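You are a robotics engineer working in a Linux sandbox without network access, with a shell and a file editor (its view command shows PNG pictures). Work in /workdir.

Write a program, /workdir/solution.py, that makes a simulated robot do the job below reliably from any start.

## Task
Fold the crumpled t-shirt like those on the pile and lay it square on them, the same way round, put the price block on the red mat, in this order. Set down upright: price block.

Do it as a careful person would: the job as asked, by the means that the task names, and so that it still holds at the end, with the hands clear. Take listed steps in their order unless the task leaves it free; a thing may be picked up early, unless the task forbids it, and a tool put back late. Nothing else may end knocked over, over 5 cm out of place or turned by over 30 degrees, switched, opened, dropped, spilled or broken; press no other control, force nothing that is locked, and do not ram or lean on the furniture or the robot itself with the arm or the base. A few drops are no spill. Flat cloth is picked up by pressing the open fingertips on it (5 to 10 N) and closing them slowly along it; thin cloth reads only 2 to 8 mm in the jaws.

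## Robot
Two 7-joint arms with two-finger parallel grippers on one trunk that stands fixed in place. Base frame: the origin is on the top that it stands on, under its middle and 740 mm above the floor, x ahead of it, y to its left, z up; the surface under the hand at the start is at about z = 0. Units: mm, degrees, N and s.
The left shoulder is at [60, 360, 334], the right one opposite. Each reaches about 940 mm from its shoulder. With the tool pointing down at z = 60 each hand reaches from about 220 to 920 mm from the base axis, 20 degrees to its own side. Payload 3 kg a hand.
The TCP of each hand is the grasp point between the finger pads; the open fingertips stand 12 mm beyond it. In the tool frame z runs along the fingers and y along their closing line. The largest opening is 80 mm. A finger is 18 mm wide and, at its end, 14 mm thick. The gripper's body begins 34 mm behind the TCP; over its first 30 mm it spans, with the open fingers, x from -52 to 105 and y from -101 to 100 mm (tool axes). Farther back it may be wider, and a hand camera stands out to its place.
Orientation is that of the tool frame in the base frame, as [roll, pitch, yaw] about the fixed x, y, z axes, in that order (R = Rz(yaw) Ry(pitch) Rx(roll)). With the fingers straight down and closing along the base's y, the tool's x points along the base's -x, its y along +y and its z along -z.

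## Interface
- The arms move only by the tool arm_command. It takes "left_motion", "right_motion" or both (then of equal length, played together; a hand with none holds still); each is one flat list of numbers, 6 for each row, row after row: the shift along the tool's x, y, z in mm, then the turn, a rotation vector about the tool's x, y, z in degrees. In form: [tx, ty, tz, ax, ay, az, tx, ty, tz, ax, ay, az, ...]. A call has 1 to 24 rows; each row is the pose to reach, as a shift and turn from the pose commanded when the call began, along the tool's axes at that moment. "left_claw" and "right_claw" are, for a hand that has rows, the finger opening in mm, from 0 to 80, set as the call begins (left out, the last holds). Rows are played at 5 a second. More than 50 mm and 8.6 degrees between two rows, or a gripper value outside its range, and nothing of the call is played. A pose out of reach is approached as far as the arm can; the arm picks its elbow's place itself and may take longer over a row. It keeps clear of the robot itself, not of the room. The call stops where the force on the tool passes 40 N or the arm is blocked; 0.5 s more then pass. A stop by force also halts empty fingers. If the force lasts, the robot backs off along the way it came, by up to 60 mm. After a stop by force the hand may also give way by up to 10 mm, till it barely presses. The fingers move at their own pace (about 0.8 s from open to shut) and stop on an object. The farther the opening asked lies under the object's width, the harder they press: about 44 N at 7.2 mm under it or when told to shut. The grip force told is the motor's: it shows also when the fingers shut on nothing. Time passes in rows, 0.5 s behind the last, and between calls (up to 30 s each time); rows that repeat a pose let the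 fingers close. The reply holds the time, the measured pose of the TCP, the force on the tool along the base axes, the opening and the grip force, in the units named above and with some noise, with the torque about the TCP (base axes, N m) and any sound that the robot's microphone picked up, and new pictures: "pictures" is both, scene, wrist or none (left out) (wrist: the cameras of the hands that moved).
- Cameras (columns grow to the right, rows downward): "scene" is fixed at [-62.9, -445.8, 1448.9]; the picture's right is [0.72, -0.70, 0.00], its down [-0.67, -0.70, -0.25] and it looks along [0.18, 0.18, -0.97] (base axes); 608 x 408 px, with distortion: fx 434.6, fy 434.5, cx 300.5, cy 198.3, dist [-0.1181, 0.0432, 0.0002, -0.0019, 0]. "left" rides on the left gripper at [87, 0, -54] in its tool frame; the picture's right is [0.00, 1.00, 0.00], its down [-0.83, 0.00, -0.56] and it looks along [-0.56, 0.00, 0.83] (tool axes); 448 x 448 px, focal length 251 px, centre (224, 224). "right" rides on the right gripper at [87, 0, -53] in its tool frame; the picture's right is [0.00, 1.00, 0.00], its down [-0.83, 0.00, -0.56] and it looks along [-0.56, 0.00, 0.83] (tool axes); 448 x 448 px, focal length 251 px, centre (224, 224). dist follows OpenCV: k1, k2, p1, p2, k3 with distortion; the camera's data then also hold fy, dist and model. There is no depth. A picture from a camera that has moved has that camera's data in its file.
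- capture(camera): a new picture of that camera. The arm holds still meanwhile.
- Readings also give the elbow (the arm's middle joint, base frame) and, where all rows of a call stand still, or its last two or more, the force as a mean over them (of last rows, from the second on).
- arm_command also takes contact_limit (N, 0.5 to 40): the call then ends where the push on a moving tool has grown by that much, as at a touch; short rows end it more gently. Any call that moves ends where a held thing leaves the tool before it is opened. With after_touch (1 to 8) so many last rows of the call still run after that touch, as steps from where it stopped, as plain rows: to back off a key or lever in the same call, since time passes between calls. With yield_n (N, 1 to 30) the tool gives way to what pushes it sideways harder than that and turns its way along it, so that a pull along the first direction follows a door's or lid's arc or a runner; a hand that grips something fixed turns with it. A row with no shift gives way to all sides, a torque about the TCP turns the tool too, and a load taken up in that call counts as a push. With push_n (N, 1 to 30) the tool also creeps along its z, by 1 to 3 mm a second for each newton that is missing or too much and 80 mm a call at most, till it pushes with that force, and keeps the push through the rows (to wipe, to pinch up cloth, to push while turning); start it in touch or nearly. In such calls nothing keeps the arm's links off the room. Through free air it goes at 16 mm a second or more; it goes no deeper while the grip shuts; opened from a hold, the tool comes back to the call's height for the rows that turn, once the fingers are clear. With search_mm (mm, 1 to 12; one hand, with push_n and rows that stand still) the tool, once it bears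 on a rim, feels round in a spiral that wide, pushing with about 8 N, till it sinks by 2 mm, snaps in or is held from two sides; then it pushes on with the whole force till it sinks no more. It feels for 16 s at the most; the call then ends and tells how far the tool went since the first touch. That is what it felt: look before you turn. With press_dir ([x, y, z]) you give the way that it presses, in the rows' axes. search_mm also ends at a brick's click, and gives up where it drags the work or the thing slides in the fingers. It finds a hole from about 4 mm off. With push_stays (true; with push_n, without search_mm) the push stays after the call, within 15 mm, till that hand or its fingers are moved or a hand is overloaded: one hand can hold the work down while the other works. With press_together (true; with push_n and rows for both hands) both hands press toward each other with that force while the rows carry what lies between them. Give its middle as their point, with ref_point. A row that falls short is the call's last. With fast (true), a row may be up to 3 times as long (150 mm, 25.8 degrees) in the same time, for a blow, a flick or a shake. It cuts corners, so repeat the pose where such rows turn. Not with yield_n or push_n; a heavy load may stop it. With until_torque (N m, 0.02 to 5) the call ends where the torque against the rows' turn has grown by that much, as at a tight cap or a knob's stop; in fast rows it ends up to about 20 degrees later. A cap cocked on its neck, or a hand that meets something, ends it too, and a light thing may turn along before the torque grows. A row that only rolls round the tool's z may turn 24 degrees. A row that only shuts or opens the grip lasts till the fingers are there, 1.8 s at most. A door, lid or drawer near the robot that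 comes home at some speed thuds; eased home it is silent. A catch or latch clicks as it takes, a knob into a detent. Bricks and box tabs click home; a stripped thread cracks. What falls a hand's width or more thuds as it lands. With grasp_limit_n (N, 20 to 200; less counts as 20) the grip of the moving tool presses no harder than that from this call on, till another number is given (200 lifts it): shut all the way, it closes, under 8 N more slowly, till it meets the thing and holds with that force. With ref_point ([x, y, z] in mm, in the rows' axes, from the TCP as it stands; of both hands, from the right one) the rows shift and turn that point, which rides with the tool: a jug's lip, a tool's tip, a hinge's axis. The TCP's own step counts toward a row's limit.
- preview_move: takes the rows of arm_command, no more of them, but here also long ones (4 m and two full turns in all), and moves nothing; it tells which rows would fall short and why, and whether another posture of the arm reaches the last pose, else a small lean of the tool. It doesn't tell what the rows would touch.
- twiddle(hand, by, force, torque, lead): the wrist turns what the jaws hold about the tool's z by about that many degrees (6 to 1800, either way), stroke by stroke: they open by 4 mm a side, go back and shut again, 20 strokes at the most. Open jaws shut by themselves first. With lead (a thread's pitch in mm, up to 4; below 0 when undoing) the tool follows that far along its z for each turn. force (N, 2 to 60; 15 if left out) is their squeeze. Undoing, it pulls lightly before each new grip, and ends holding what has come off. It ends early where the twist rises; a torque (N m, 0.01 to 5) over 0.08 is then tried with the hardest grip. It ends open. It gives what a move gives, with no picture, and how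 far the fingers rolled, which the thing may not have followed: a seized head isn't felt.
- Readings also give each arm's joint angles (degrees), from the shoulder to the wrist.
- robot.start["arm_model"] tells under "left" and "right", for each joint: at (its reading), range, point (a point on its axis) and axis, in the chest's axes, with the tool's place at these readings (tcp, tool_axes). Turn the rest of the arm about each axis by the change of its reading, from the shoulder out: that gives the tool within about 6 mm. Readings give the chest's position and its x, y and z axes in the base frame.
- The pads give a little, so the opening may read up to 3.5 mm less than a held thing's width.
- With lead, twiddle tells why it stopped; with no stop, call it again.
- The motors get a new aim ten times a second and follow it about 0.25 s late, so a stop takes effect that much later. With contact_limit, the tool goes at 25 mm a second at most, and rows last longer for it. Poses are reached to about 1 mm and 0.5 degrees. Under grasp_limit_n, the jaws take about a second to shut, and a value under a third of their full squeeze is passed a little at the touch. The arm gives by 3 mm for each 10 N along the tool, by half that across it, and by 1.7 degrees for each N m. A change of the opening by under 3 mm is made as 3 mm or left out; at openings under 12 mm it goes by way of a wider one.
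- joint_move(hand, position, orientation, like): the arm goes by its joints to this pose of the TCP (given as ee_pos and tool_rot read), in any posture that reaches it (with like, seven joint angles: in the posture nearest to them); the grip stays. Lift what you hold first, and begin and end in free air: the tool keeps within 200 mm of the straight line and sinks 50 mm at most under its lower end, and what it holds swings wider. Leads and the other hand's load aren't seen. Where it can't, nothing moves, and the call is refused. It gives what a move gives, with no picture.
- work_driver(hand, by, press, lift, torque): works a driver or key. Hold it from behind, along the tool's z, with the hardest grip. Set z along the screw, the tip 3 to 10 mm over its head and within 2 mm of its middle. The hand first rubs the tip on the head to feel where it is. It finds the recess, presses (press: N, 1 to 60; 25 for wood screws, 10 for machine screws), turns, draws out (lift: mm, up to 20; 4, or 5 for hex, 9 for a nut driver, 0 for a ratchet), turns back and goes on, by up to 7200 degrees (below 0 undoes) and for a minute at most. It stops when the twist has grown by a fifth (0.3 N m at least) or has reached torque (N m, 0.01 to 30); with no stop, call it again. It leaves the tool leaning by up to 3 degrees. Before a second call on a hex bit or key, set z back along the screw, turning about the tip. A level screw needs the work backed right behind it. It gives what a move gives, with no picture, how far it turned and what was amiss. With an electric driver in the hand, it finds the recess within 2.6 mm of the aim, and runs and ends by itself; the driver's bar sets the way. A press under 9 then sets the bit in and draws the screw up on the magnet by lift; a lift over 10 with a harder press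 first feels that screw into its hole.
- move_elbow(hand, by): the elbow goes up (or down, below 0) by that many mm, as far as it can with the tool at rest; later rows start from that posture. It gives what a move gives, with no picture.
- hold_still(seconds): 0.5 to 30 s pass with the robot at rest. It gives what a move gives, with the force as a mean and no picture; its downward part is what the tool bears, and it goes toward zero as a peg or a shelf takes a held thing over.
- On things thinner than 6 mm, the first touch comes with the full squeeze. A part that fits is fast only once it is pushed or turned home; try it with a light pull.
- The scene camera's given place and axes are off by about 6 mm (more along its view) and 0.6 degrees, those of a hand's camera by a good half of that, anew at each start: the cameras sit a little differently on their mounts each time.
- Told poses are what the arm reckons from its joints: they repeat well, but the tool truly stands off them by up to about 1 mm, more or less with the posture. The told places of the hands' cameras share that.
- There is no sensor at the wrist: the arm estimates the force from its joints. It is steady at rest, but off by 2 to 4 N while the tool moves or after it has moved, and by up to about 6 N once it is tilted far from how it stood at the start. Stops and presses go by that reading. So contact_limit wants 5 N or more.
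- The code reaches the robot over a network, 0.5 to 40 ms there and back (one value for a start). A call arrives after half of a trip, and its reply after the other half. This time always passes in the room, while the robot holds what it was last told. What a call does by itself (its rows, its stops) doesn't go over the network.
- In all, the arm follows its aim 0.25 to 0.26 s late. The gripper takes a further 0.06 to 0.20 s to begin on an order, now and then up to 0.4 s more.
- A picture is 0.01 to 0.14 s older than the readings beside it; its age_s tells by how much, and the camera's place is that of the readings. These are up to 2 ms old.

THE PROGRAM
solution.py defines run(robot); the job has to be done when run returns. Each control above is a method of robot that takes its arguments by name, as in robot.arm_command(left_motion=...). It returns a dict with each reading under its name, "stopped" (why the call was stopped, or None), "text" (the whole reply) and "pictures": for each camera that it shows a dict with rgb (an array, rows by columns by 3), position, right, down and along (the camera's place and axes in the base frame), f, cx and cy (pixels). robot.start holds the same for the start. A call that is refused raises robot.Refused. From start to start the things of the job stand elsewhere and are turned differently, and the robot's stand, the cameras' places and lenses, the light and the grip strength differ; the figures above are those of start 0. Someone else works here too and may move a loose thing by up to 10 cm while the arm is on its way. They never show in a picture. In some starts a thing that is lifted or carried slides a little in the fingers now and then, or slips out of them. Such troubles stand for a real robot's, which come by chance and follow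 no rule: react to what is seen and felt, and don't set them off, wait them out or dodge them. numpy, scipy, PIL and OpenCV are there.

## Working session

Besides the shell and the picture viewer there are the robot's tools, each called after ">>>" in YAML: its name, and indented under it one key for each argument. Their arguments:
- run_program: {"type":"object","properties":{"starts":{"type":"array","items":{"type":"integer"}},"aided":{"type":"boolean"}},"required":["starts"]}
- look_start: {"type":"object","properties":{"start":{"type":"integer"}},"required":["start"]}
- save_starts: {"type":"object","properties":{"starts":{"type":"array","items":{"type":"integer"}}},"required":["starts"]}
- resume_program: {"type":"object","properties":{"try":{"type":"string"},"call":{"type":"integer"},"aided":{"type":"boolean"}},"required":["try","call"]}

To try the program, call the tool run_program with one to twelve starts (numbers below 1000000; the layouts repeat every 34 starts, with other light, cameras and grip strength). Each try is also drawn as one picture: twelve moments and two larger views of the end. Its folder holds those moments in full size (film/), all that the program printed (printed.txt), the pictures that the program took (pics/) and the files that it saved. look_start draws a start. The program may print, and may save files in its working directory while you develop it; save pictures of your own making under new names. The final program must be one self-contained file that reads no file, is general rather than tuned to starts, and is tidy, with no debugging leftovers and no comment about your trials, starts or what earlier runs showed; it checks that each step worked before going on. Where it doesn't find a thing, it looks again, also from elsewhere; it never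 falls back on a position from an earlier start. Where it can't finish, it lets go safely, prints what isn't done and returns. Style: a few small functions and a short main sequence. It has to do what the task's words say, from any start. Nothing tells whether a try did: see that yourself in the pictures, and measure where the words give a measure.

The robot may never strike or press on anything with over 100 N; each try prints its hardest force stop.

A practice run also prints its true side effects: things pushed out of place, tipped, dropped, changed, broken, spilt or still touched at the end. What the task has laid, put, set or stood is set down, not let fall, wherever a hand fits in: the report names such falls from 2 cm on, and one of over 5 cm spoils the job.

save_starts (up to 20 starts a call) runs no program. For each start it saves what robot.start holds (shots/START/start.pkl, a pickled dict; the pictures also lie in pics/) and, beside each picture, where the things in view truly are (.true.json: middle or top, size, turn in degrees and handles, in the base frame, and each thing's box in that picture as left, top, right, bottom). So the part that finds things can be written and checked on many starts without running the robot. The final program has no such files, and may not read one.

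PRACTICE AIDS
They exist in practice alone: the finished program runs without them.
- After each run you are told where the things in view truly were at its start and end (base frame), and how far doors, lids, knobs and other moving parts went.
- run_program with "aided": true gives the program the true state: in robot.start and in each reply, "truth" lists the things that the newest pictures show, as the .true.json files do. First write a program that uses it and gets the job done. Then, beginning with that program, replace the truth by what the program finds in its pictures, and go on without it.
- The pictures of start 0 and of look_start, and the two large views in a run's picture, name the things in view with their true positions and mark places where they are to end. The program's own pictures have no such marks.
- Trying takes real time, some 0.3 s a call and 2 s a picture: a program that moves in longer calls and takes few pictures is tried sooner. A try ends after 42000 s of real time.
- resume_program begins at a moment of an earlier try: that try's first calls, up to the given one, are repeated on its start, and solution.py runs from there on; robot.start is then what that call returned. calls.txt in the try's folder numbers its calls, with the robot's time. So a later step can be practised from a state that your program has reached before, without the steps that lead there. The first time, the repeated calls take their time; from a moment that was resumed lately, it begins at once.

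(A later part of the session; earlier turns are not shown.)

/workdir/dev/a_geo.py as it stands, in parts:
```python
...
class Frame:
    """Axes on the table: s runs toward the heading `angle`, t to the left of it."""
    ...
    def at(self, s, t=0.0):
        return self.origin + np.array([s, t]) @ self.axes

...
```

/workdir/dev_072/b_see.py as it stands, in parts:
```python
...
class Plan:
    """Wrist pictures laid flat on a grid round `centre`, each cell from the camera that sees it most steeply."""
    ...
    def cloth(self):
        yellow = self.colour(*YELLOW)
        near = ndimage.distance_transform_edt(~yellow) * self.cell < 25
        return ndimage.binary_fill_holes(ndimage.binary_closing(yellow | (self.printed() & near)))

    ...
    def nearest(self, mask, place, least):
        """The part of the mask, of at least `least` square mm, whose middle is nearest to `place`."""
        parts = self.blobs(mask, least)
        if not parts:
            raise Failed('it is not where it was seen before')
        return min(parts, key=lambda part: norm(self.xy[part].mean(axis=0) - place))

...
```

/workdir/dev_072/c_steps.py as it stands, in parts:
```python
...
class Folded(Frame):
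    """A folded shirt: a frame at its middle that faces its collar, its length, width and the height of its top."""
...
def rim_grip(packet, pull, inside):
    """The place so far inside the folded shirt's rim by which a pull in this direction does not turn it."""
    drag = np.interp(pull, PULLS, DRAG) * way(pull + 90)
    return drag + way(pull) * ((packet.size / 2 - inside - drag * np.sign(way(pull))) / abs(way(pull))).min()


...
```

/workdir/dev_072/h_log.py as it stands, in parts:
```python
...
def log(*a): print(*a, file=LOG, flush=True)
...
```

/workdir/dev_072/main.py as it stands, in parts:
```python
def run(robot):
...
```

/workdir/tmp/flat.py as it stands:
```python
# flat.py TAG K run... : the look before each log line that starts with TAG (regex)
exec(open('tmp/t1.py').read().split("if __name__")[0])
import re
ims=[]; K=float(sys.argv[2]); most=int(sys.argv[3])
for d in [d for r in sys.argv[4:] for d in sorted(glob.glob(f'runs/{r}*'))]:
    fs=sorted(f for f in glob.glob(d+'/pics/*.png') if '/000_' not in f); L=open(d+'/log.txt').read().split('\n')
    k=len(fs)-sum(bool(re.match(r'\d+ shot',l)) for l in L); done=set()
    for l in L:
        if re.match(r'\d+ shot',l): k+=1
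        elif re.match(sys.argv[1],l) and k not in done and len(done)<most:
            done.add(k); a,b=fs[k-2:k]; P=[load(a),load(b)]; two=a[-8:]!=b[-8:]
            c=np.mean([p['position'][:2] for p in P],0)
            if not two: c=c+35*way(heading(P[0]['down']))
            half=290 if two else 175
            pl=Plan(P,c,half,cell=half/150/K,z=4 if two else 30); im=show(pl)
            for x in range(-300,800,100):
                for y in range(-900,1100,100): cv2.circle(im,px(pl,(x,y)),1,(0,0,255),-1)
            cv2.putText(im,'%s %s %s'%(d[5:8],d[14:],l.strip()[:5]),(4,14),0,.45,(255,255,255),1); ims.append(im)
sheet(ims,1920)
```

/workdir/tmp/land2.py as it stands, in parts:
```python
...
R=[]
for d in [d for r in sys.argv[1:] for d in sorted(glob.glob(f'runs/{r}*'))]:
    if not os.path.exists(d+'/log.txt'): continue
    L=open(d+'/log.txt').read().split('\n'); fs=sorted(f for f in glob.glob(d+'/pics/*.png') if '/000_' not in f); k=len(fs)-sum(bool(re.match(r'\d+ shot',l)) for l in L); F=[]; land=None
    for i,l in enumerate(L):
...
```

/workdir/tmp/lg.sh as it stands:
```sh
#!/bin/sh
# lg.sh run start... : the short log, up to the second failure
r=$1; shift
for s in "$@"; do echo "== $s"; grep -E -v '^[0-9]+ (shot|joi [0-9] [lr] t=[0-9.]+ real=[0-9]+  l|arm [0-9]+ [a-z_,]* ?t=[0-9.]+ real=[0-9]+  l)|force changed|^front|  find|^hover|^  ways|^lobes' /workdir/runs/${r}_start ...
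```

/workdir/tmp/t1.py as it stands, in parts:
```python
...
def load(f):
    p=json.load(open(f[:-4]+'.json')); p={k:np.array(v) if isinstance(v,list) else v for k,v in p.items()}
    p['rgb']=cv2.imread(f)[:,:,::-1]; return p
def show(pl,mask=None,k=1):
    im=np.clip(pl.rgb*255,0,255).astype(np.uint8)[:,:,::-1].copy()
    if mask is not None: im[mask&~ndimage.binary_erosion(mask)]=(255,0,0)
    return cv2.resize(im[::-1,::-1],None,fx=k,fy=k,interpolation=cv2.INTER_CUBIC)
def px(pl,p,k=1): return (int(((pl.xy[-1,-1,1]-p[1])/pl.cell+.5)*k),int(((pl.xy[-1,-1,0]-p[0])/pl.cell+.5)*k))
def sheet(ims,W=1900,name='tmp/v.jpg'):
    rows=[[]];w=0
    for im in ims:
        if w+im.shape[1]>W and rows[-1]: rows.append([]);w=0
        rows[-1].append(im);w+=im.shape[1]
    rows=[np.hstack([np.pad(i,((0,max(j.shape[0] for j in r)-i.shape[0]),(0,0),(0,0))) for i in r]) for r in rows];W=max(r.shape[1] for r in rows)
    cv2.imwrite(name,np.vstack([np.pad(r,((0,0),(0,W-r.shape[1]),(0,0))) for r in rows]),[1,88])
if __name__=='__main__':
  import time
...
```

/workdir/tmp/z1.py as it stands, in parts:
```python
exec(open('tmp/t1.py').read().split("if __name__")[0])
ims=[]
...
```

View /workdir/tmp/v.jpg

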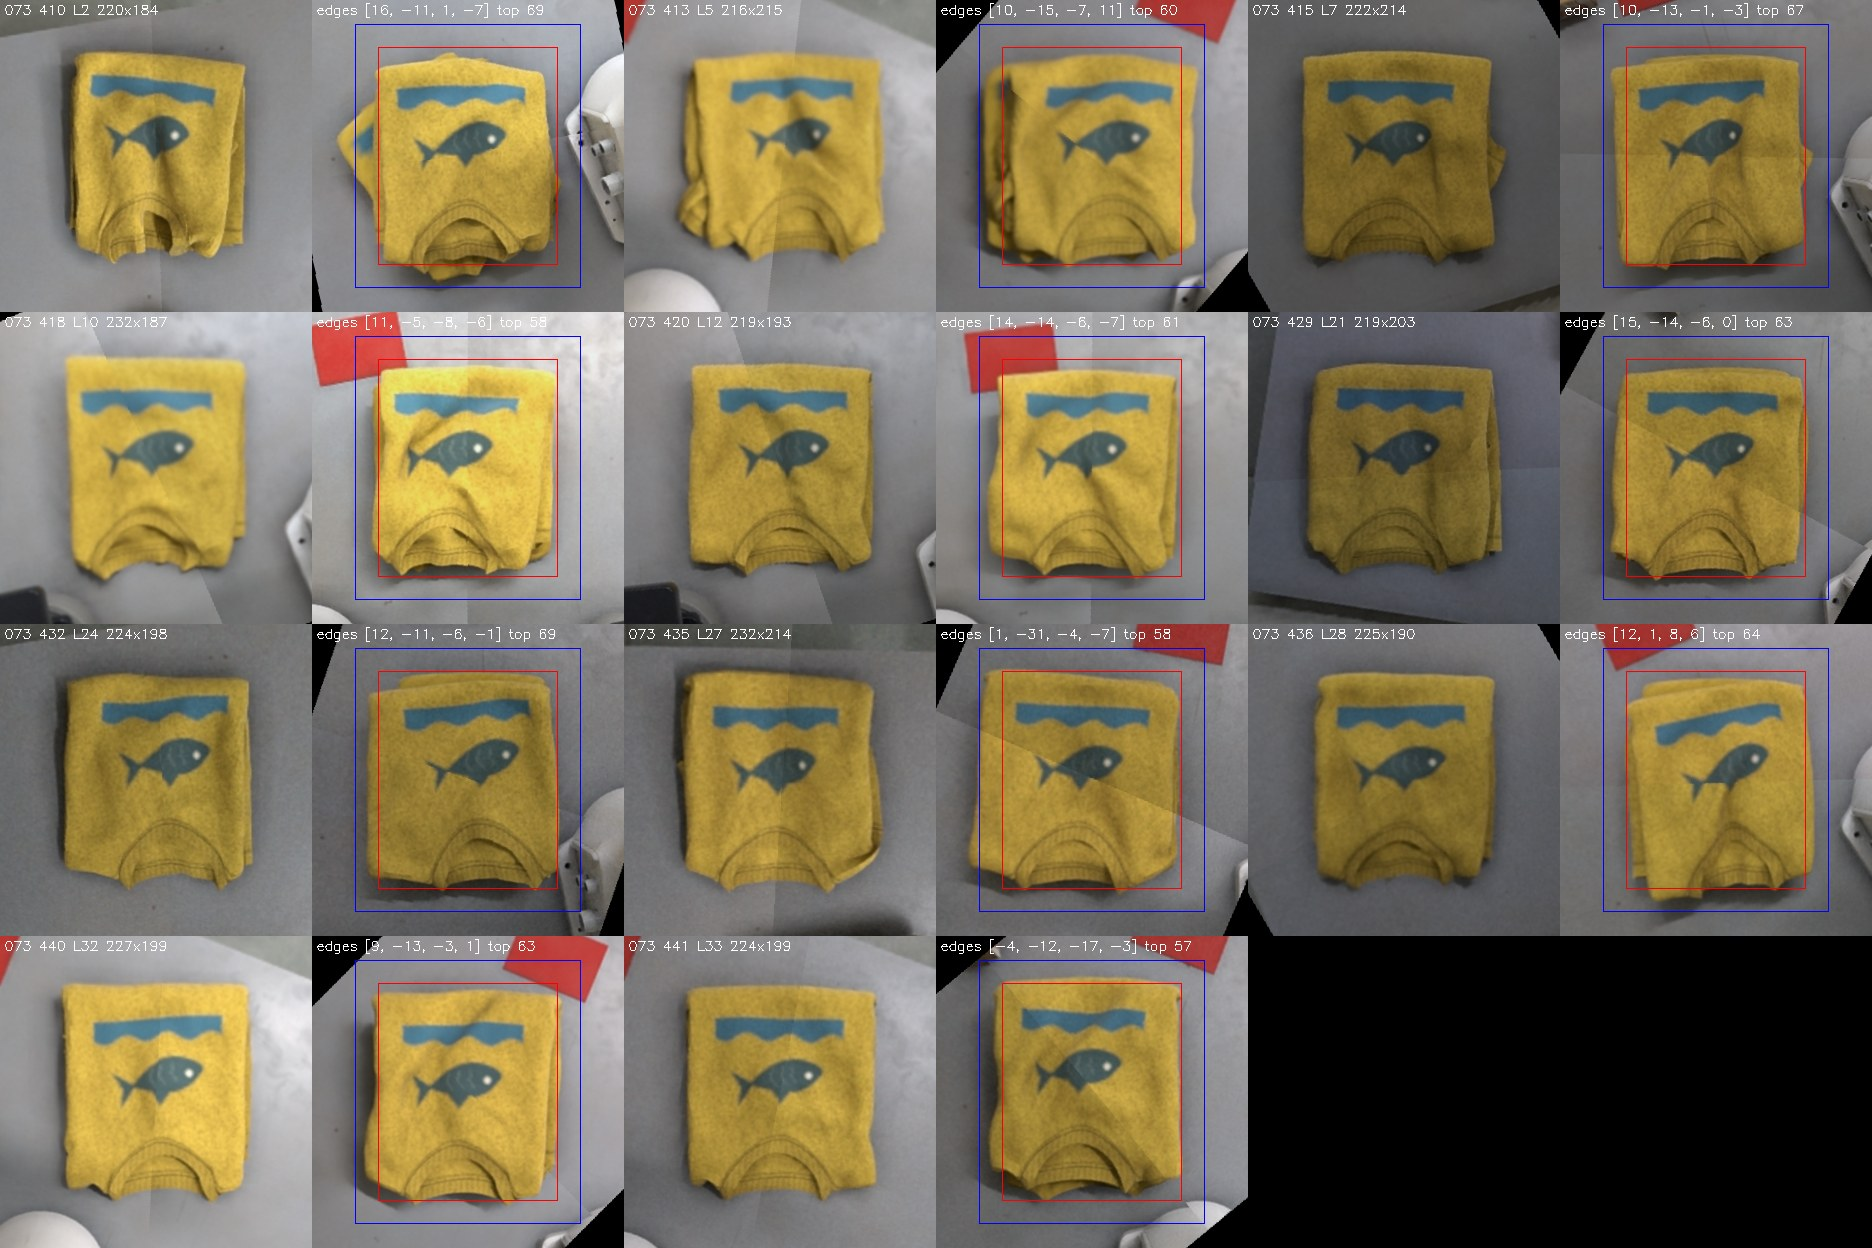

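```bash
cd /workdir; N=3 W=190 sh tmp/lg.sh 073 417 | sed -n '1,200p' | tail -32; python3 tmp/flat.py '(flat|  grip 42|strip|drift)' 1.05 6 073_start417 073_start413 073_start415
```

```text
site 519.0 [ 291. -389.] [ 90. -25.] 0.0 [[452.0, 296.0]] 
cuffs [9. 2.] [-18. -8.]
hem 290 0.98
flat [ 92. -29.] 0.5 330 0.977 432.0
 grip 74 -140 -85 43
 grip 320 -170 -85 47
leans 
aside [ 109. -194.] 0.5 [100. 370.]
 grip 42 104 47 44
 grip 326 196 47 80
leans 
strip [ 101. -199.] 2.5 440.0 424 38 76 w 188
strip [ 101. -199.] 2.5 440.0 419 38 -82 w 188
113 preview right row 10, 11 (row 10: meets the robot's body; short by 32.0 mm and 1.0 degrees; 
115 preview right row 11, 12 (row 11: meets the robot's body; short by 13.0 mm and 5.0 degrees; 
118 preview right row 11, 12 (row 11: meets the robot's body; short by 23.0 mm and 8.0 degrees; 
FAILED fold_half the arms cannot reach there
NOT DONE fold_half
strip [ 102. -199.] 2.5 439.0 423 38 76 w 188
strip [ 102. -199.] 2.5 439.0 418 38 -82 w 188
128 preview right row 10, 11 (row 10: meets the robot's body; short by 31.0 mm and 1.0 degrees; 
130 preview right row 11, 12 (row 11: meets the robot's body; short by 12.0 mm and 5.0 degrees; 
133 preview right row 11, 12 (row 11: meets the robot's body; short by 23.0 mm and 8.0 degrees; 
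FAILED fold_half the arms cannot reach there
NOT DONE fold_half
strip [ 102. -199.] 2.5 439.0 423 38 76 w 188
strip [ 102. -199.] 2.5 439.0 418 38 -82 w 188
143 preview right row 9, 10, 11 (row 9: joint 4 at its end; short by 11.0 mm and 1.0 degrees; 
145 preview right row 11, 12 (row 11: meets the robot's body; short by 14.0 mm and 5.0 degrees; 
148 preview right row 11, 12 (row 11: meets the robot's body; short by 23.0 mm and 8.0 degrees; 
FAILED fold_half the arms cannot reach there
NOT DONE fold_half
```

View /workdir/tmp/v.jpg

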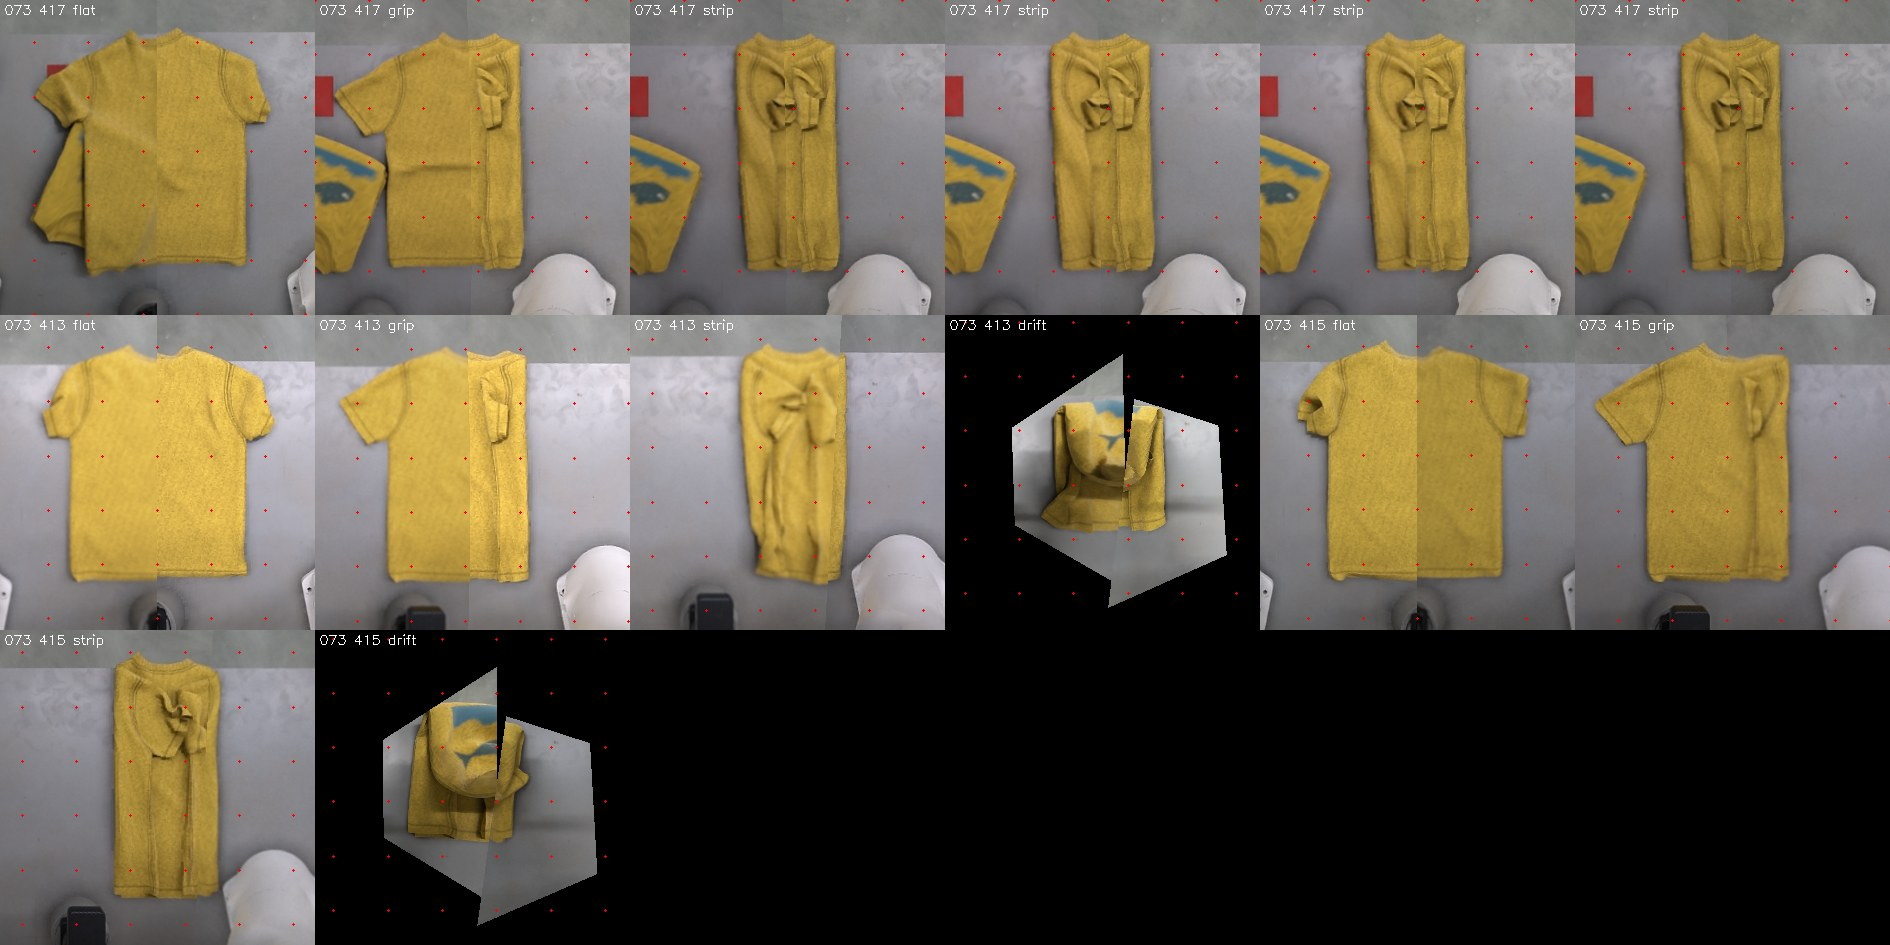

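```bash
cd /workdir; for r in 05 06 07; do grep -h -E "^peep" runs/$r*/log.txt 2>/dev/null; done | awk '{k=$2; v=$4; n[k]++; if(v>4)a[k]++; if(v>8)b[k]++; if(v>14)c[k]++} END{for(k in n) print k,n[k],a[k],b[k],c[k]}'
grep -l -E "^peep -?1 -?[0-9]+ (9|[1-9][0-9])$" runs/0[67]*/log.txt | tr '\n' ' '; echo
awk '/^aside/{f=1} f{print} /^strip/{if(f)exit}' runs/073_start413/log.txt | grep -v -E "shot|joi" | sed -E 's/ real=[0-9]*//' | cut -c1-150 | tail -14
cat > tmp/pz.py <<'E'
# pz.py run.. : raw wrist pictures at the drift look, and the packet after the half fold
exec(open('tmp/t1.py').read().split("if __name__")[0])
import re
ims=[]
for d in [d for r in sys.argv[1:] for d in sorted(glob.glob(f'runs/{r}*'))]:
    fs=sorted(f for f in glob.glob(d+'/pics/*.png') if '/000_' not in f); L=open(d+'/log.txt').read().split('\n')
    k=len(fs)-sum(bool(re.match(r'\d+ shot',l)) for l in L)
    for l in L:
        if re.match(r'\d+ shot',l): k+=1
        elif l.startswith('drift'):
            for f in fs[k-2:k]: im=cv2.resize(cv2.imread(f)[:340],None,fx=1.05,fy=1.05); cv2.putText(im,d[5:]+f[-9:-4],(4,14),0,.45,(255,255,255),1); ims.append(im)
sheet(ims,1900)
E
python3 tmp/pz.py 073_start415 072_start389 072_start382 073_start436
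```

```text
-1 94 12 5 1
1 100 18 11 1
runs/060_start167/log.txt runs/061_start162/log.txt runs/062_start182/log.txt runs/062_start201/log.txt runs/063_start214/log.txt runs/063_start231/log.txt runs/064_start245/log.txt runs/064_start250/log.txt runs/066_start296/log.txt runs/072_start389/log.txt runs/073_start415/log.txt 
96 arm 1  t=182.0  l(117 36 15) F3 o42.9 j18,17,162,27 r(403 104 17) F-1 o2.3 j36,4,118,-2
97 arm 4  t=183.7  l(116 15 15) F2 o3.0 j19,14,159,23 r(403 104 17) F-1 o2.3 j36,4,118,-2
leans 
98 arm 12  t=186.8  l(114 -82 27) F0 o3.0 j24,20,142,32 r(397 -123 28) F-1 o2.3 j20,5,145,12
99 arm 6  t=188.9  l(126 -80 65) F0 o30.0 j17,19,143,30 r(405 -124 67) F-2 o28.1 j14,5,145,12
100 arm 5  t=190.5  l(195 -93 136) F0 o80.2 j7,11,143,11 r(404 -123 137) F-3 o80.2 j7,6,140,14
aside [  51. -166.] 0.0 [125. 370.]
  ways [('l', 73, 28), ('l', 77, 32), ('l', 90, 29)] row 8/12 [('arms.h2', 23), ('arms.h+', 14), ('l:j1', 0)] [[191, -141, 62, -90, 2, 2], [421, -166,
  ways [('l', 33, 4), ('l', 34, 4), ('l', 34, 4)] 
110 arm 7  t=210.7  l(191 -121 22) F1 o80.2 j28,-6,135,-1 r(436 -113 22) F1 o80.2 j24,3,142,1
111 arm 9 push_n t=213.0  l(191 -122 18) F10 o80.2 j29,-5,135,-1 r(436 -113 16) F10 o80.2 j25,3,142,1
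112 arm 3 push_n t=214.2  l(178 -166 17) F12 o80.2 j32,-4,127,-1 r(422 -165 16) F10 o79.8 j22,3,149,0
113 arm 4  t=215.5  l(214 -102 94) F-1 o80.2 j15,-13,141,-10 r(421 -166 92) F-1 o80.2 j8,7,149,5
strip [  52. -168.] 1.5 437.0 421 38 80 w 192
```

View /workdir/tmp/v.jpg

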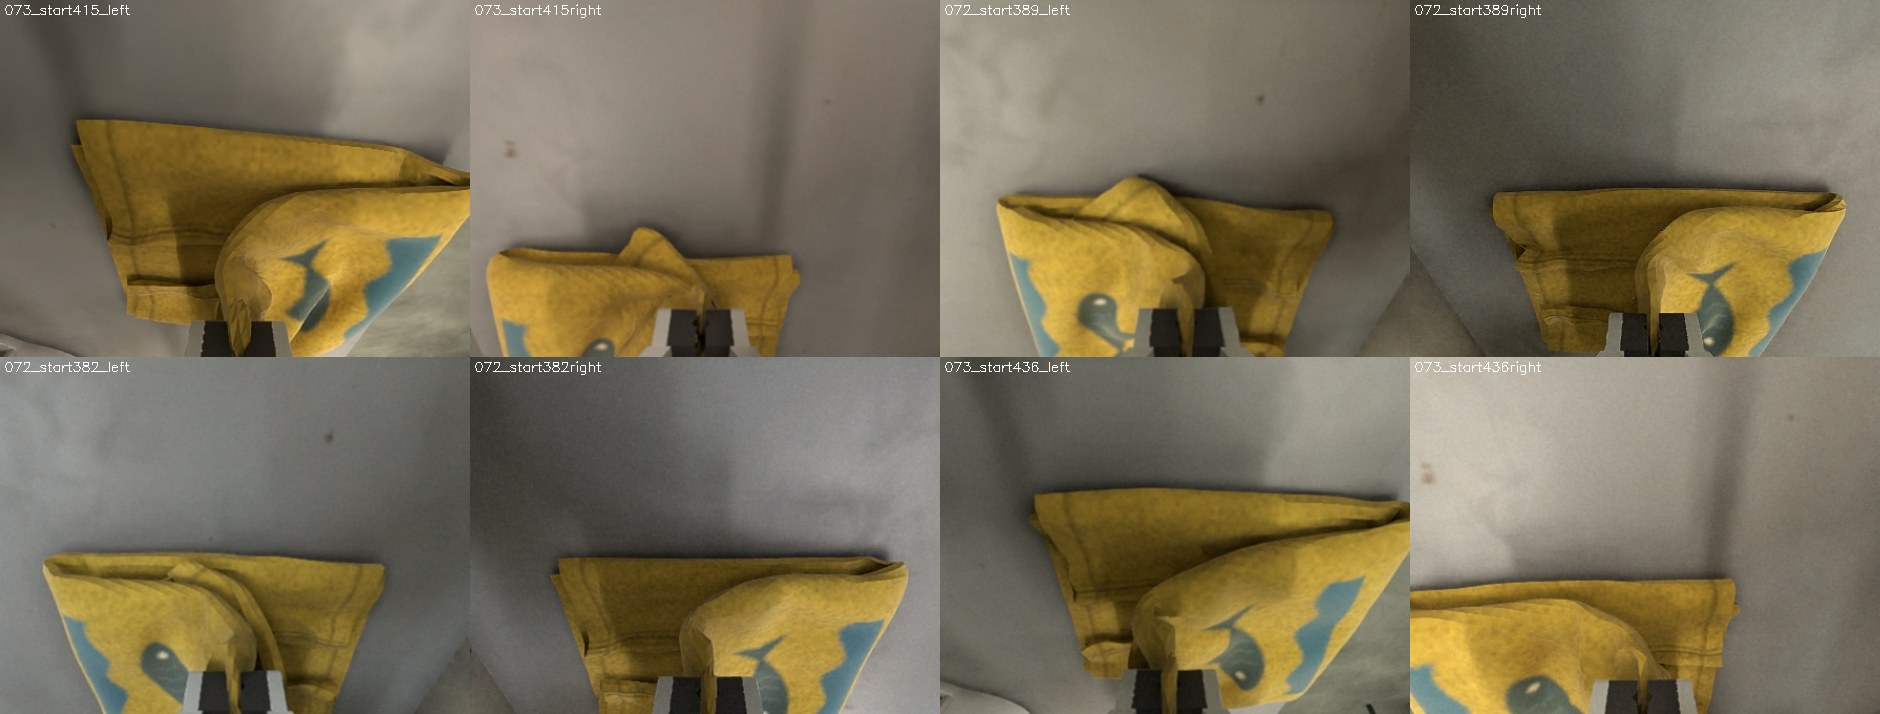

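```bash
cd /workdir; cat tmp/land2.py; python3 tmp/land2.py 070 071 072 073 066 2>&1 | tail -62; for s in 435 410; do echo == $s; awk '/^cross/{f=1} f{print} /^square/{exit}' runs/073_start$s/log.txt | grep -E "^(cross|folded|draw|landing|square|REBITE|leans)|o[0-9]\.|o1[0-9]\." | sed -E 's/ real=[0-9]*//;s/ r\(.*//' | cut -c1-120; done
```

```text
exec(open('tmp/end.py').read().split("ims=[]")[0]); import re,pickle,os
def fit(xy,f0):
    best=None
    for a in np.arange(-16,16.1,1):
        f=Frame(f0.origin,f0.angle+a); st=f.of(xy); lo,hi=np.percentile(st,[1.5,98.5],axis=0); ar=np.prod(hi-lo)
        if best is None or ar<best[0]: best=ar,Frame(f.at(*(lo+hi)/2),f.angle),hi-lo
    return best[1:]
R=[]
for d in [d for r in sys.argv[1:] for d in sorted(glob.glob(f'runs/{r}*'))]:
    if not os.path.exists(d+'/log.txt'): continue
    L=open(d+'/log.txt').read().split('\n'); fs=sorted(f for f in glob.glob(d+'/pics/*.png') if '/000_' not in f); k=len(fs)-sum(bool(re.match(r'\d+ shot',l)) for l in L); F=[]; land=None
    for i,l in enumerate(L):
        if re.match(r'\d+ shot',l): k+=1
        m=re.match(r'folded \[ *(-?\d+)\. +(-?\d+)\.\] (-?[\d.]+) (\d+)x(\d+) top (\d+)',l)
        if m: F.append((k,np.array(list(map(float,m.groups())))))
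        if l.startswith('landing'): land=np.array(re.findall(r'-?\d+',l),float)[:2]; nF=len(F)
        if l.startswith('draw'): pull=float(l.split()[1])
        if l.startswith('leans ['): lean=eval(l[6:])[-1]; op=min(float(x) for x in re.findall(r' o([\d.]+)',L[i-1]))
        if l.startswith('square'): break
    else: continue
    if land is None: continue
    pv=[v for _,v in F[:nF] if 30<v[5]<44 and norm(v[:2]-F[0][1][:2])<60][-1]; pile=Frame(pv[:2],pv[2]); k,v=F[-1]; pk=F[nF-1][1]
    h='left' if 'left' in fs[k-1] else 'right'; mo=mount_error(load(d+'/pics/000_%s.png'%h)); P=[load(f) for f in fs[k-2:k]]
    for p in P: p['position']=p['position']+mo@np.array([p['right'],p['down'],p['along']])
    try: w=meas(P,pile.origin)
    except Exception: continue
    sh=w.plan.nearest(w.plan.cloth()&(w.plan.heights(110)>w.top-17),pile.origin,15000); f,size=fit(w.plan.xy[sh],pile)
    off=pile.of(f.origin)-land; R.append((pull,lean,op,off@way(pull),off@way(pull+90),wrap(f.angle-pile.angle),wrap(pk[2]-pile.angle),*off,int(d[5:8]),int(d.split('start')[1]),int(d.split('start')[1])%34))
R=np.array(R); np.save('tmp/land2.npy',R)
print('pull lean open along across turn turn0 s t run start L')
for r in R[np.lexsort((R[:,1],(R[:,0]/12).round()))]: print(*['%5.0f'%x for x in r])
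pull lean open along across turn turn0 s t run start L
 -178   -17     5     0     6     3     1     0    -6    66   299    27
 -167   -31     6     0     8    -6     1     1    -8    71   324    18
 -152   -26     7     3    -1     1     2    -3    -1    72   380     6
 -153    -9     8     3    -1    -1     1    -3     0    72   382     8
 -153    -5     8     0     3     0     2     1    -3    72   378     4
 -147   -26     8     2   -17     8    -0   -11    13    71   312     6
 -143   -22     7     6   -12     7    -2   -12     6    71   317    11
 -142   -21     8     1    -2     4     1    -2     1    72   385    11
 -147   -19     7     3   -16     4    -0   -12    12    71   321    15
 -142   -18     7     2    -1     2    -0    -2    -1    71   322    16
 -141   -17     8    -0    -0     2    -1     0     0    72   389    15
 -108    -2     7     6     3    -2    -1     1    -6    72   388    14
 -107    -1     8     4     3    -6     2     2    -5    71   320    14
 -103     1     9     8     5    -3     1     3    -9    73   420    12
 -102     1     9     5     0    -3    -0    -1    -5    66   284    12
  -98     2     9     5     3    -2    -0     2    -6    73   418    10
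 -102     6     9     1     6    -4     1     5    -2    71   331    25
 -102     6     7     8     2     0     0     0    -9    72   399    25
  -92    31     9     5     1    -2    -0     1    -5    73   440    32
  -92    31    10     5    -2     1     2    -2    -5    66   304    32
  -83     5     8     4    -1     1     1    -1    -4    71   329    23
  -87    16     7     0     2    -1     2     2    -0    66   281     9
  -87    28    10     4    -0     0    -1    -0    -4    73   441    33
  -88    29     7    -3     5    -3    -0     5     3    71   339    33
  -87    29     6     3     2     2    -1     2    -3    66   305    33
  -88    34     7     1     1     1     1     1    -1    73   413     5
  -88    34     9    -0    -1     0    -1    -1    -0    66   277     5
  117   -38     8    -1     0     1     2     0    -1    72   405    31
  116   -37     7     9    -6     2     7     1    11    66   303    31
  116   -36     8     0     1     5     3    -1    -1    71   337    31
  137   -43     7   -11     1     0     3     8    -8    73   410     2
  132   -43     6     2     6    -3     4    -6    -2    66   274     2
  132   -42     6     2    -4     6     2     1     4    72   376     2
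  132   -23     2    -7     6    -4     2     0   -10    72   395    21
  132   -23     5    -8     3    -1     3     4    -8    73   429    21
  132   -22     7    -8    11    -5     3    -3   -13    66   293    21
  132   -21     3   -13    14    -4     6    -1   -19    73   435    27
  132   -20     5     2    -3     2     4     1     3    72   401    27
  153   -31     6    -3     4     1     2     1    -5    66   279     7
  152   -30     7    -5    -7     3     2     8     4    73   436    28
  153   -29     7    -7     6     3     1     4    -9    73   415     7
  153   -28     7    -1     3     1    -1    -1    -3    71   334    28
  152   -27     6     2    -0     0     0    -2     1    66   296    24
  152   -26     6    -1    -5     2    -0     3     4    71   330    24
  153   -26     7     2    -2    -1     2    -1     3    72   391    17
  152   -26     6    -1    -4     2     0     3     4    73   432    24
  153   -26     6     1     0     0     1    -1     0    66   289    17
== 435
cross (74, '[285. 289.] 238.7', '[ 60. 909.] 275.7', array([300., 549.]), -152)
folded [283. 287.] -125.2 229x208 top 22
draw -152 [-82. -57.] 54
176 arm 5  t=322.1  l(284 387 21) F8 o7.6 j11,4,167,-3
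leans [17]
177 arm 24  t=327.4  l(85 862 78) F1 o7.2 j26,-25,127,-11
178 arm 7  t=329.5  l(-10 992 36) F0 o7.1 j48,-22,95,-2
folded [ 58. 901.] -88.9 230x215 top 26
folded [-177.  861.] -163.0 229x218 top 26
landing [0 0]
draw 132 [-65.  77.] 61
199 arm 5  t=361.6  l(-92 808 22) F7 o2.3 j29,-17,133,-18
REBITE ['left']
203 arm 5  t=367.8  l(-98 812 23) F6 o3.1 j29,-16,132,-19
leans [-21]
204 arm 18  t=371.9  l(211 572 66) F3 o3.1 j1,5,166,0
folded [119. 654.] -173.4 230x218 top 57
square [-110. -122.] [107.  84.]
== 410
cross (54, '[330. 221.] 261.1', '[120. 891.] 258.3', array([240., 481.]), -152)
folded [330. 220.] -101.1 211x186 top 26
draw -152 [-74. -53.] 54
165 arm 5  t=308.5  l(293 303 22) F9 o6.8 j13,-6,163,35
leans [27]
166 arm 24  t=313.9  l(127 826 77) F0 o6.8 j27,-37,132,-10
167 arm 7  t=315.8  l(82 982 35) F1 o6.8 j49,-30,99,-2
folded [123. 890.] -99.5 220x184 top 27
folded [-144.  886.] 169.4 227x185 top 20
landing [0 0]
draw 137 [-58.  60.] 65
188 arm 5  t=345.1  l(-98 816 22) F7 o6.8 j36,-28,127,-31
leans [-43]
189 arm 18  t=349.2  l(107 492 84) F1 o6.6 j-4,-17,173,-13
folded [ 55. 588.] -180.0 234x222 top 63
square [-94. -99.] [110.  84.]
```

```bash
cd /workdir; cat > tmp/pz2.py <<'E'
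# pz2.py run : plan views round the pile from every later pair of pictures
exec(open('tmp/t1.py').read().split("if __name__")[0])
import re
ims=[]
for d in [d for r in sys.argv[1:] for d in sorted(glob.glob(f'runs/{r}*'))]:
    fs=sorted(f for f in glob.glob(d+'/pics/*.png') if '/000_' not in f); L=open(d+'/log.txt').read().split('\n')
    k=len(fs)-sum(bool(re.match(r'\d+ shot',l)) for l in L); on=False; pile=None
    for l in L:
        if re.match(r'\d+ shot',l): k+=1
        m=re.match(r'folded \[ *(-?\d+)\. +(-?\d+)\.\] (-?[\d.]+) (\d+)x(\d+) top (\d+)',l)
        if l.startswith('cross'): on=True
        if m:
            v=list(map(float,m.groups()))
            if pile is None: pile=Frame(v[:2],v[2])
            if on:
                pl=Plan([load(f) for f in fs[k-2:k]],pile.origin+[30,100],(260,370),cell=1.6,z=40); im=show(pl)
                cv2.polylines(im,[np.array([px(pl,pile.at(a*114,b*94)) for a,b in((1,1),(1,-1),(-1,-1),(-1,1))])],True,(0,0,255)); cv2.putText(im,d[5:],(4,14),0,.45,(255,255,255),1); ims.append(im)
        if l.startswith('square'): break
sheet(ims,1900)
E
python3 tmp/pz2.py 073_start410 066_start303
```

```text
(no output)
```

View /workdir/tmp/v.jpg

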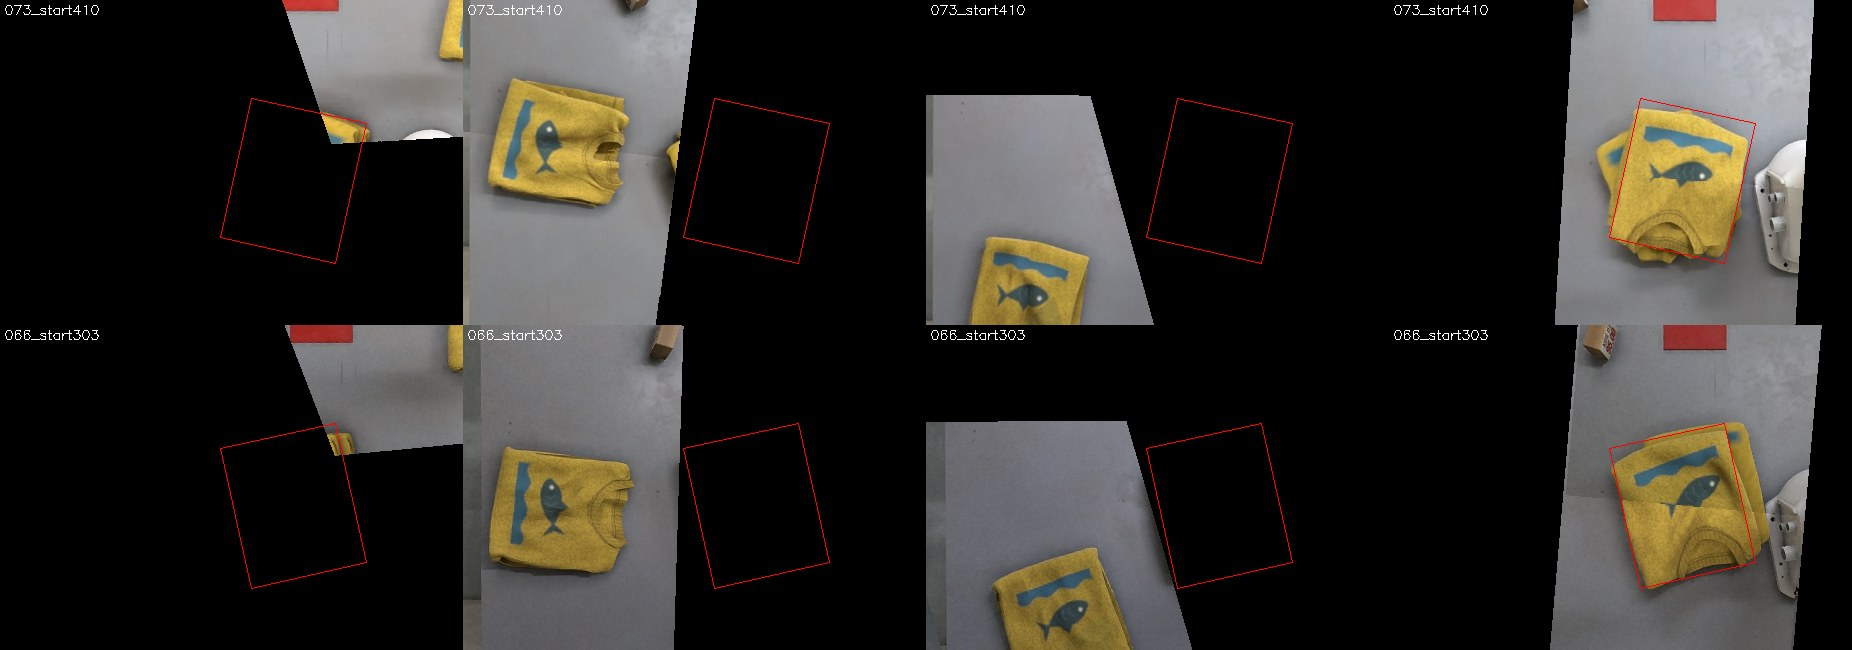

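```bash
cd /workdir; awk '/^aside/{f=1} f{print} /^leans/{if(f)exit}' runs/073_start413/log.txt | grep -v -E "shot" | sed -E 's/ real=[0-9]*//' | cut -c1-170 | tail -14; echo; grep -c REBITE runs/07[1-3]*/log.txt | grep -v ':0' | tr '\n' ' '; for f in runs/07[1-3]*/log.txt runs/06[3-6]*/log.txt; do awk '/^(hem|cuffs|flat|  grip|strip|draw)/{k=$1; if($1=="grip")k="grip" (++g)} /^REBITE/{print k,$2,$3}' $f; done | sort | uniq -c; python3 tmp/flat.py '(aside|strip)' 1.6 3 073_start413
```

```text
  grip 326 195 48 80
  ways [('l', 53, 10), ('l', 58, 9), ('r', 59, 13)] 
87 joi 0 l t=167.5  l(196 89 121) F2 o79.4 j-10,-2,167,0 r(274 -269 400) F0 o79.8 j-53,5,151,-10
88 joi 0 r t=170.6  l(196 89 121) F2 o79.4 j-10,-2,167,0 r(404 122 121) F-2 o79.8 j31,13,107,12
90 arm 13  t=173.8  l(117 40 16) F3 o35.7 j18,15,162,37 r(403 122 15) F3 o35.7 j38,5,114,-4
91 arm 1  t=174.6  l(117 40 15) F4 o35.7 j18,15,162,37 r(403 122 15) F4 o35.7 j38,5,114,-4
92 arm 4  t=175.9 STOP row 3 (left hand): the arm was blocked (arm near the robot's body); th l(117 30 16) F2 o0.0 j18,14,161,31 r(403 113 15) F0 o2.3 j37,4,116,-2
93 arm 3  t=177.4  l(116 22 18) F0 o0.0 j18,14,160,25 r(403 104 17) F-1 o2.3 j36,4,118,-2
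REBITE ['left']
94 arm 4  t=178.7  l(116 22 43) F-1 o30.0 j11,12,162,24 r(403 104 17) F-1 o2.3 j36,4,118,-2
95 arm 10  t=181.3  l(117 36 15) F3 o42.9 j18,17,162,27 r(403 104 17) F-1 o2.3 j36,4,118,-2
96 arm 1  t=182.0  l(117 36 15) F3 o42.9 j18,17,162,27 r(403 104 17) F-1 o2.3 j36,4,118,-2
97 arm 4  t=183.7  l(116 15 15) F2 o3.0 j19,14,159,23 r(403 104 17) F-1 o2.3 j36,4,118,-2
leans 

runs/071_start321/log.txt:1 runs/071_start331/log.txt:1 runs/072_start395/log.txt:2 runs/073_start413/log.txt:1 runs/073_start435/log.txt:1       5 draw ['left'] 
      2 grip4 ['left'] 
      1 grip4 ['right'] 
```

View /workdir/tmp/v.jpg

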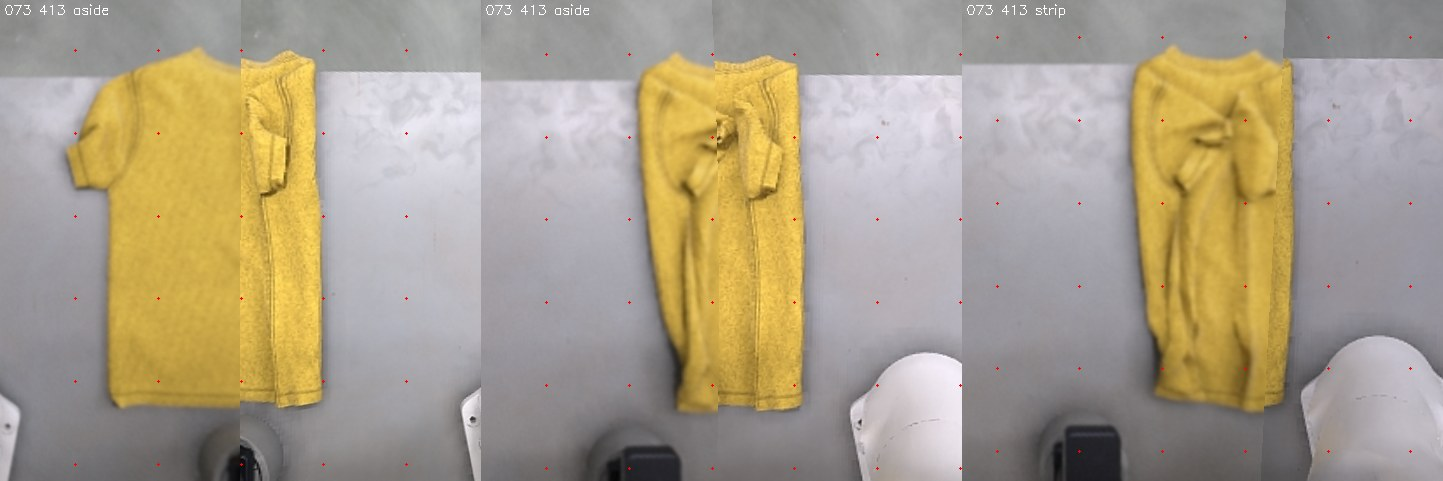

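```bash
cd /workdir; for f in runs/06[3-6]*/log.txt runs/07[1-3]*/log.txt; do awk -v f=$(echo $f | cut -d/ -f2) '/^(site|hem|cuffs|flat|  grip|strip|draw|aside|stage|cross|peep|square)/{k=$1; if($1=="grip")k="grip" (++g)} /STOP|FAILED|NOT DONE/{s=$0; sub(/^.*STOP/,"",s); gsub(/ F-?[0-9]+ o[0-9.]+ j[-0-9,]+/,"",s); gsub(/the arm was |arm near the /,"",s); print f,k,substr(s,1,110)}' $f; done | grep -v -E "cuffs .*force|square|417" | cut -c1-150; echo; for f in runs/06[4-6]*/log.txt runs/07[1-3]*/log.txt; do awk '/^  grip/{g++} g==4&&/ arm 1 /{print $6,$7,$11; exit}' $f; done | grep -E '^l\(1' | sort | tr '\n' ';'
```

```text
063_start224 grip2  row 12 (left hand): blocked (robot's body); t l(106 -44 38) r(335 -36 47)
063_start224 grip2 FAILED fold_side an arm did not get there: stopped in row 12 (left hand): blocked (robot's body); the commande
064_start241 strip FAILED fold_half the shirt does not lie as expected
064_start241 strip  row 3 (left hand): force changed by as much as was asked; the commande l(484 96 26) r(479 -65 26)
064_start245 strip FAILED fold_half the shirt does not lie as expected
064_start245 strip  row 3 (right hand): force changed by as much as was asked; the command l(332 -30 26) r(331 -208 25)
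064_start247 hem FAILED lay_flat an arm did not get there: out of reach
064_start247 flat NOT DONE lay_flat
064_start247 flat FAILED lay_flat an arm did not get there: out of reach
064_start247 flat NOT DONE lay_flat
064_start247 flat FAILED lay_flat an arm did not get there: out of reach
064_start247 flat NOT DONE lay_flat
064_start247 flat FAILED lay_flat an arm did not get there: out of reach
064_start247 flat NOT DONE lay_flat
064_start250 strip FAILED fold_half the shirt does not lie as expected
064_start250 strip  row 3 (right hand): force changed by as much as was asked; the command l(331 -49 26) r(331 -229 26)
064_start259 strip FAILED fold_half the shirt does not lie as expected
064_start259 strip  row 3 (left hand): force changed by as much as was asked; the commande l(331 -30 26) r(331 -192 24)
064_start265 strip FAILED fold_half the shirt does not lie as expected
064_start265 strip  row 3 (right hand): force changed by as much as was asked; the command l(328 -80 27) r(330 -257 26)
064_start270 strip FAILED fold_half the shirt does not lie as expected
064_start270 strip  row 3 (right hand): force changed by as much as was asked; the command l(328 -28 26) r(335 -194 27)
066_start277 stage  row 20 (right hand): blocked (forearm on the other arm); t l(330 640 479) r(258 299 21)
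066_start277 stage FAILED stack an arm did not get there: stopped in row 20 (right hand): blocked (forearm on the other arm); the
066_start281 grip4 NOT DONE fold_side
066_start296 grip4 NOT DONE fold_side
073_start413 grip4  row 3 (left hand): blocked (robot's body); th l(117 30 16) r(403 113 15)
073_start435 grip4 NOT DONE fold_side

l(108 35 j18,16,162,31;l(109 36 j18,17,162,33;l(109 40 j18,15,163,34;l(110 36 j18,18,163,20;l(110 40 j18,19,163,32;l(111 38 j18,16,162,34;l(112 33 j18,13,163,7;l(112 37 j18,16,162,30;l(112 41 j18,16,162,37;l(113 36 j18,16,163,29;l(114 42 j18,16,163,34;l(114 42 j18,16,163,35;l(114 44 j18,20,163,34;l(115 38 j18,16,163,31;l(115 41 j18,17,162,39;l(115 43 j18,19,163,33;l(116 36 j18,15,162,28;l(116 38 j18,16,162,34;l(116 38 j18,16,162,36;l(116 40 j18,16,163,33;l(117 36 j18,15,162,30;l(117 40 j18,15,162,37;l(117 40 j18,17,162,35;l(117 42 j18,16,162,39;l(118 40 j18,15,162,33;l(119 38 j17,14,162,28;l(119 48 j17,19,163,39;l(133 -14 j20,10,154,21;l(135 36 j18,10,163,8;l(136 -3 j20,9,157,-9;l(136 40 j18,11,164,6;l(137 38 j18,11,163,10;l(139 39 j18,10,163,12;l(139 45 j17,13,163,26;l(139 45 j18,14,163,28;l(140 43 j17,12,163,24;l(140 44 j18,12,163,24;l(146 18 j19,0,159,-24;l(147 14 j19,-2,158,-38;l(148 -23 j21,4,152,20;l(148 11 j19,6,159,-7;l(152 -36 j22,10,150,12;l(155 -12 j21,5,155,-12;l(155 -20 j21,7,153,3;l(166 -15 j21,4,154,-2;
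```

```bash
cd /workdir; cat > tmp/sl.py <<'E'
exec(open('tmp/end.py').read().split("ims=[]")[0]); import re,os
R=[]
for d in [d for r in sys.argv[1:] for d in sorted(glob.glob(f'runs/{r}*'))]:
    if not os.path.exists(d+'/log.txt'): continue
    L=open(d+'/log.txt').read().split('\n'); fs=sorted(f for f in glob.glob(d+'/pics/*.png') if '/000_' not in f); k=len(fs)-sum(bool(re.match(r'\d+ shot',l)) for l in L); last=None
    for i,l in enumerate(L):
        if re.match(r'\d+ shot',l): k+=1
        m=re.match(r'folded \[ *(-?\d+)\. +(-?\d+)\.\] (-?[\d.]+) (\d+)x(\d+) top (\d+)',l)
        if m: last=(k,np.array(list(map(float,m.groups()))))
        if l.startswith('draw '):
            pull=float(l.split()[1]); kk,v=last
            pl=Plan([load(f) for f in fs[kk-2:kk]],v[:2],230,z=v[5]-8); pk=Folded(pl,pl.nearest(pl.cloth(),v[:2],15000),v[5])
            if abs(pk.length-v[3])>6: continue
            j=next((j for j in range(i,len(L)) if L[j].startswith(('leans','REBITE'))),None)
            if j is None: continue
            op=min(float(x) for x in re.findall(r' o([\d.]+)',L[j-1]))
            R.append((pull,norm(pk.points-pk.at(*rim_grip(pk,pull,0)),axis=1).min(),op,int(d.split('start')[1])))
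R=np.array(R)
for lo,hi in ((-181,-130),(-130,0),(0,140),(140,181)):
    S=R[(R[:,0]>lo)&(R[:,0]<=hi)]; print(lo,hi,' '.join('%.0f:%.1f'%(r[1],r[2]) for r in S[S[:,1].argsort()]))
E
python3 tmp/sl.py 066 071 072 073
```

```text
-181 -130 0:7.8 0:6.6 0:6.8 1:6.7 1:4.6 1:6.8 1:6.6 1:7.6 1:6.8 2:7.5 2:7.5 2:8.6 2:7.6 3:6.5 3:7.3 3:7.4 3:7.7 3:7.8 3:7.4 4:8.3 4:7.5 4:6.1 4:8.4 4:6.9 5:7.2 5:6.2 6:8.9 7:8.4 8:7.0 8:6.0 10:5.6 11:7.3
-130 0 1:6.4 1:8.6 1:10.5 1:8.5 1:8.4 2:8.6 2:7.3 2:10.3 3:8.6 3:7.0 3:9.1 4:8.8 4:8.8 5:7.1 5:6.7 7:7.2
0 140 1:5.6 3:7.8 3:7.9 3:6.3 4:6.8 4:7.0 4:7.3 5:4.8 10:4.8 16:2.3 16:2.3
140 181 2:7.4 2:6.5 2:6.2 2:6.2 3:6.8 4:6.3 4:7.3 5:7.0 12:5.6
```

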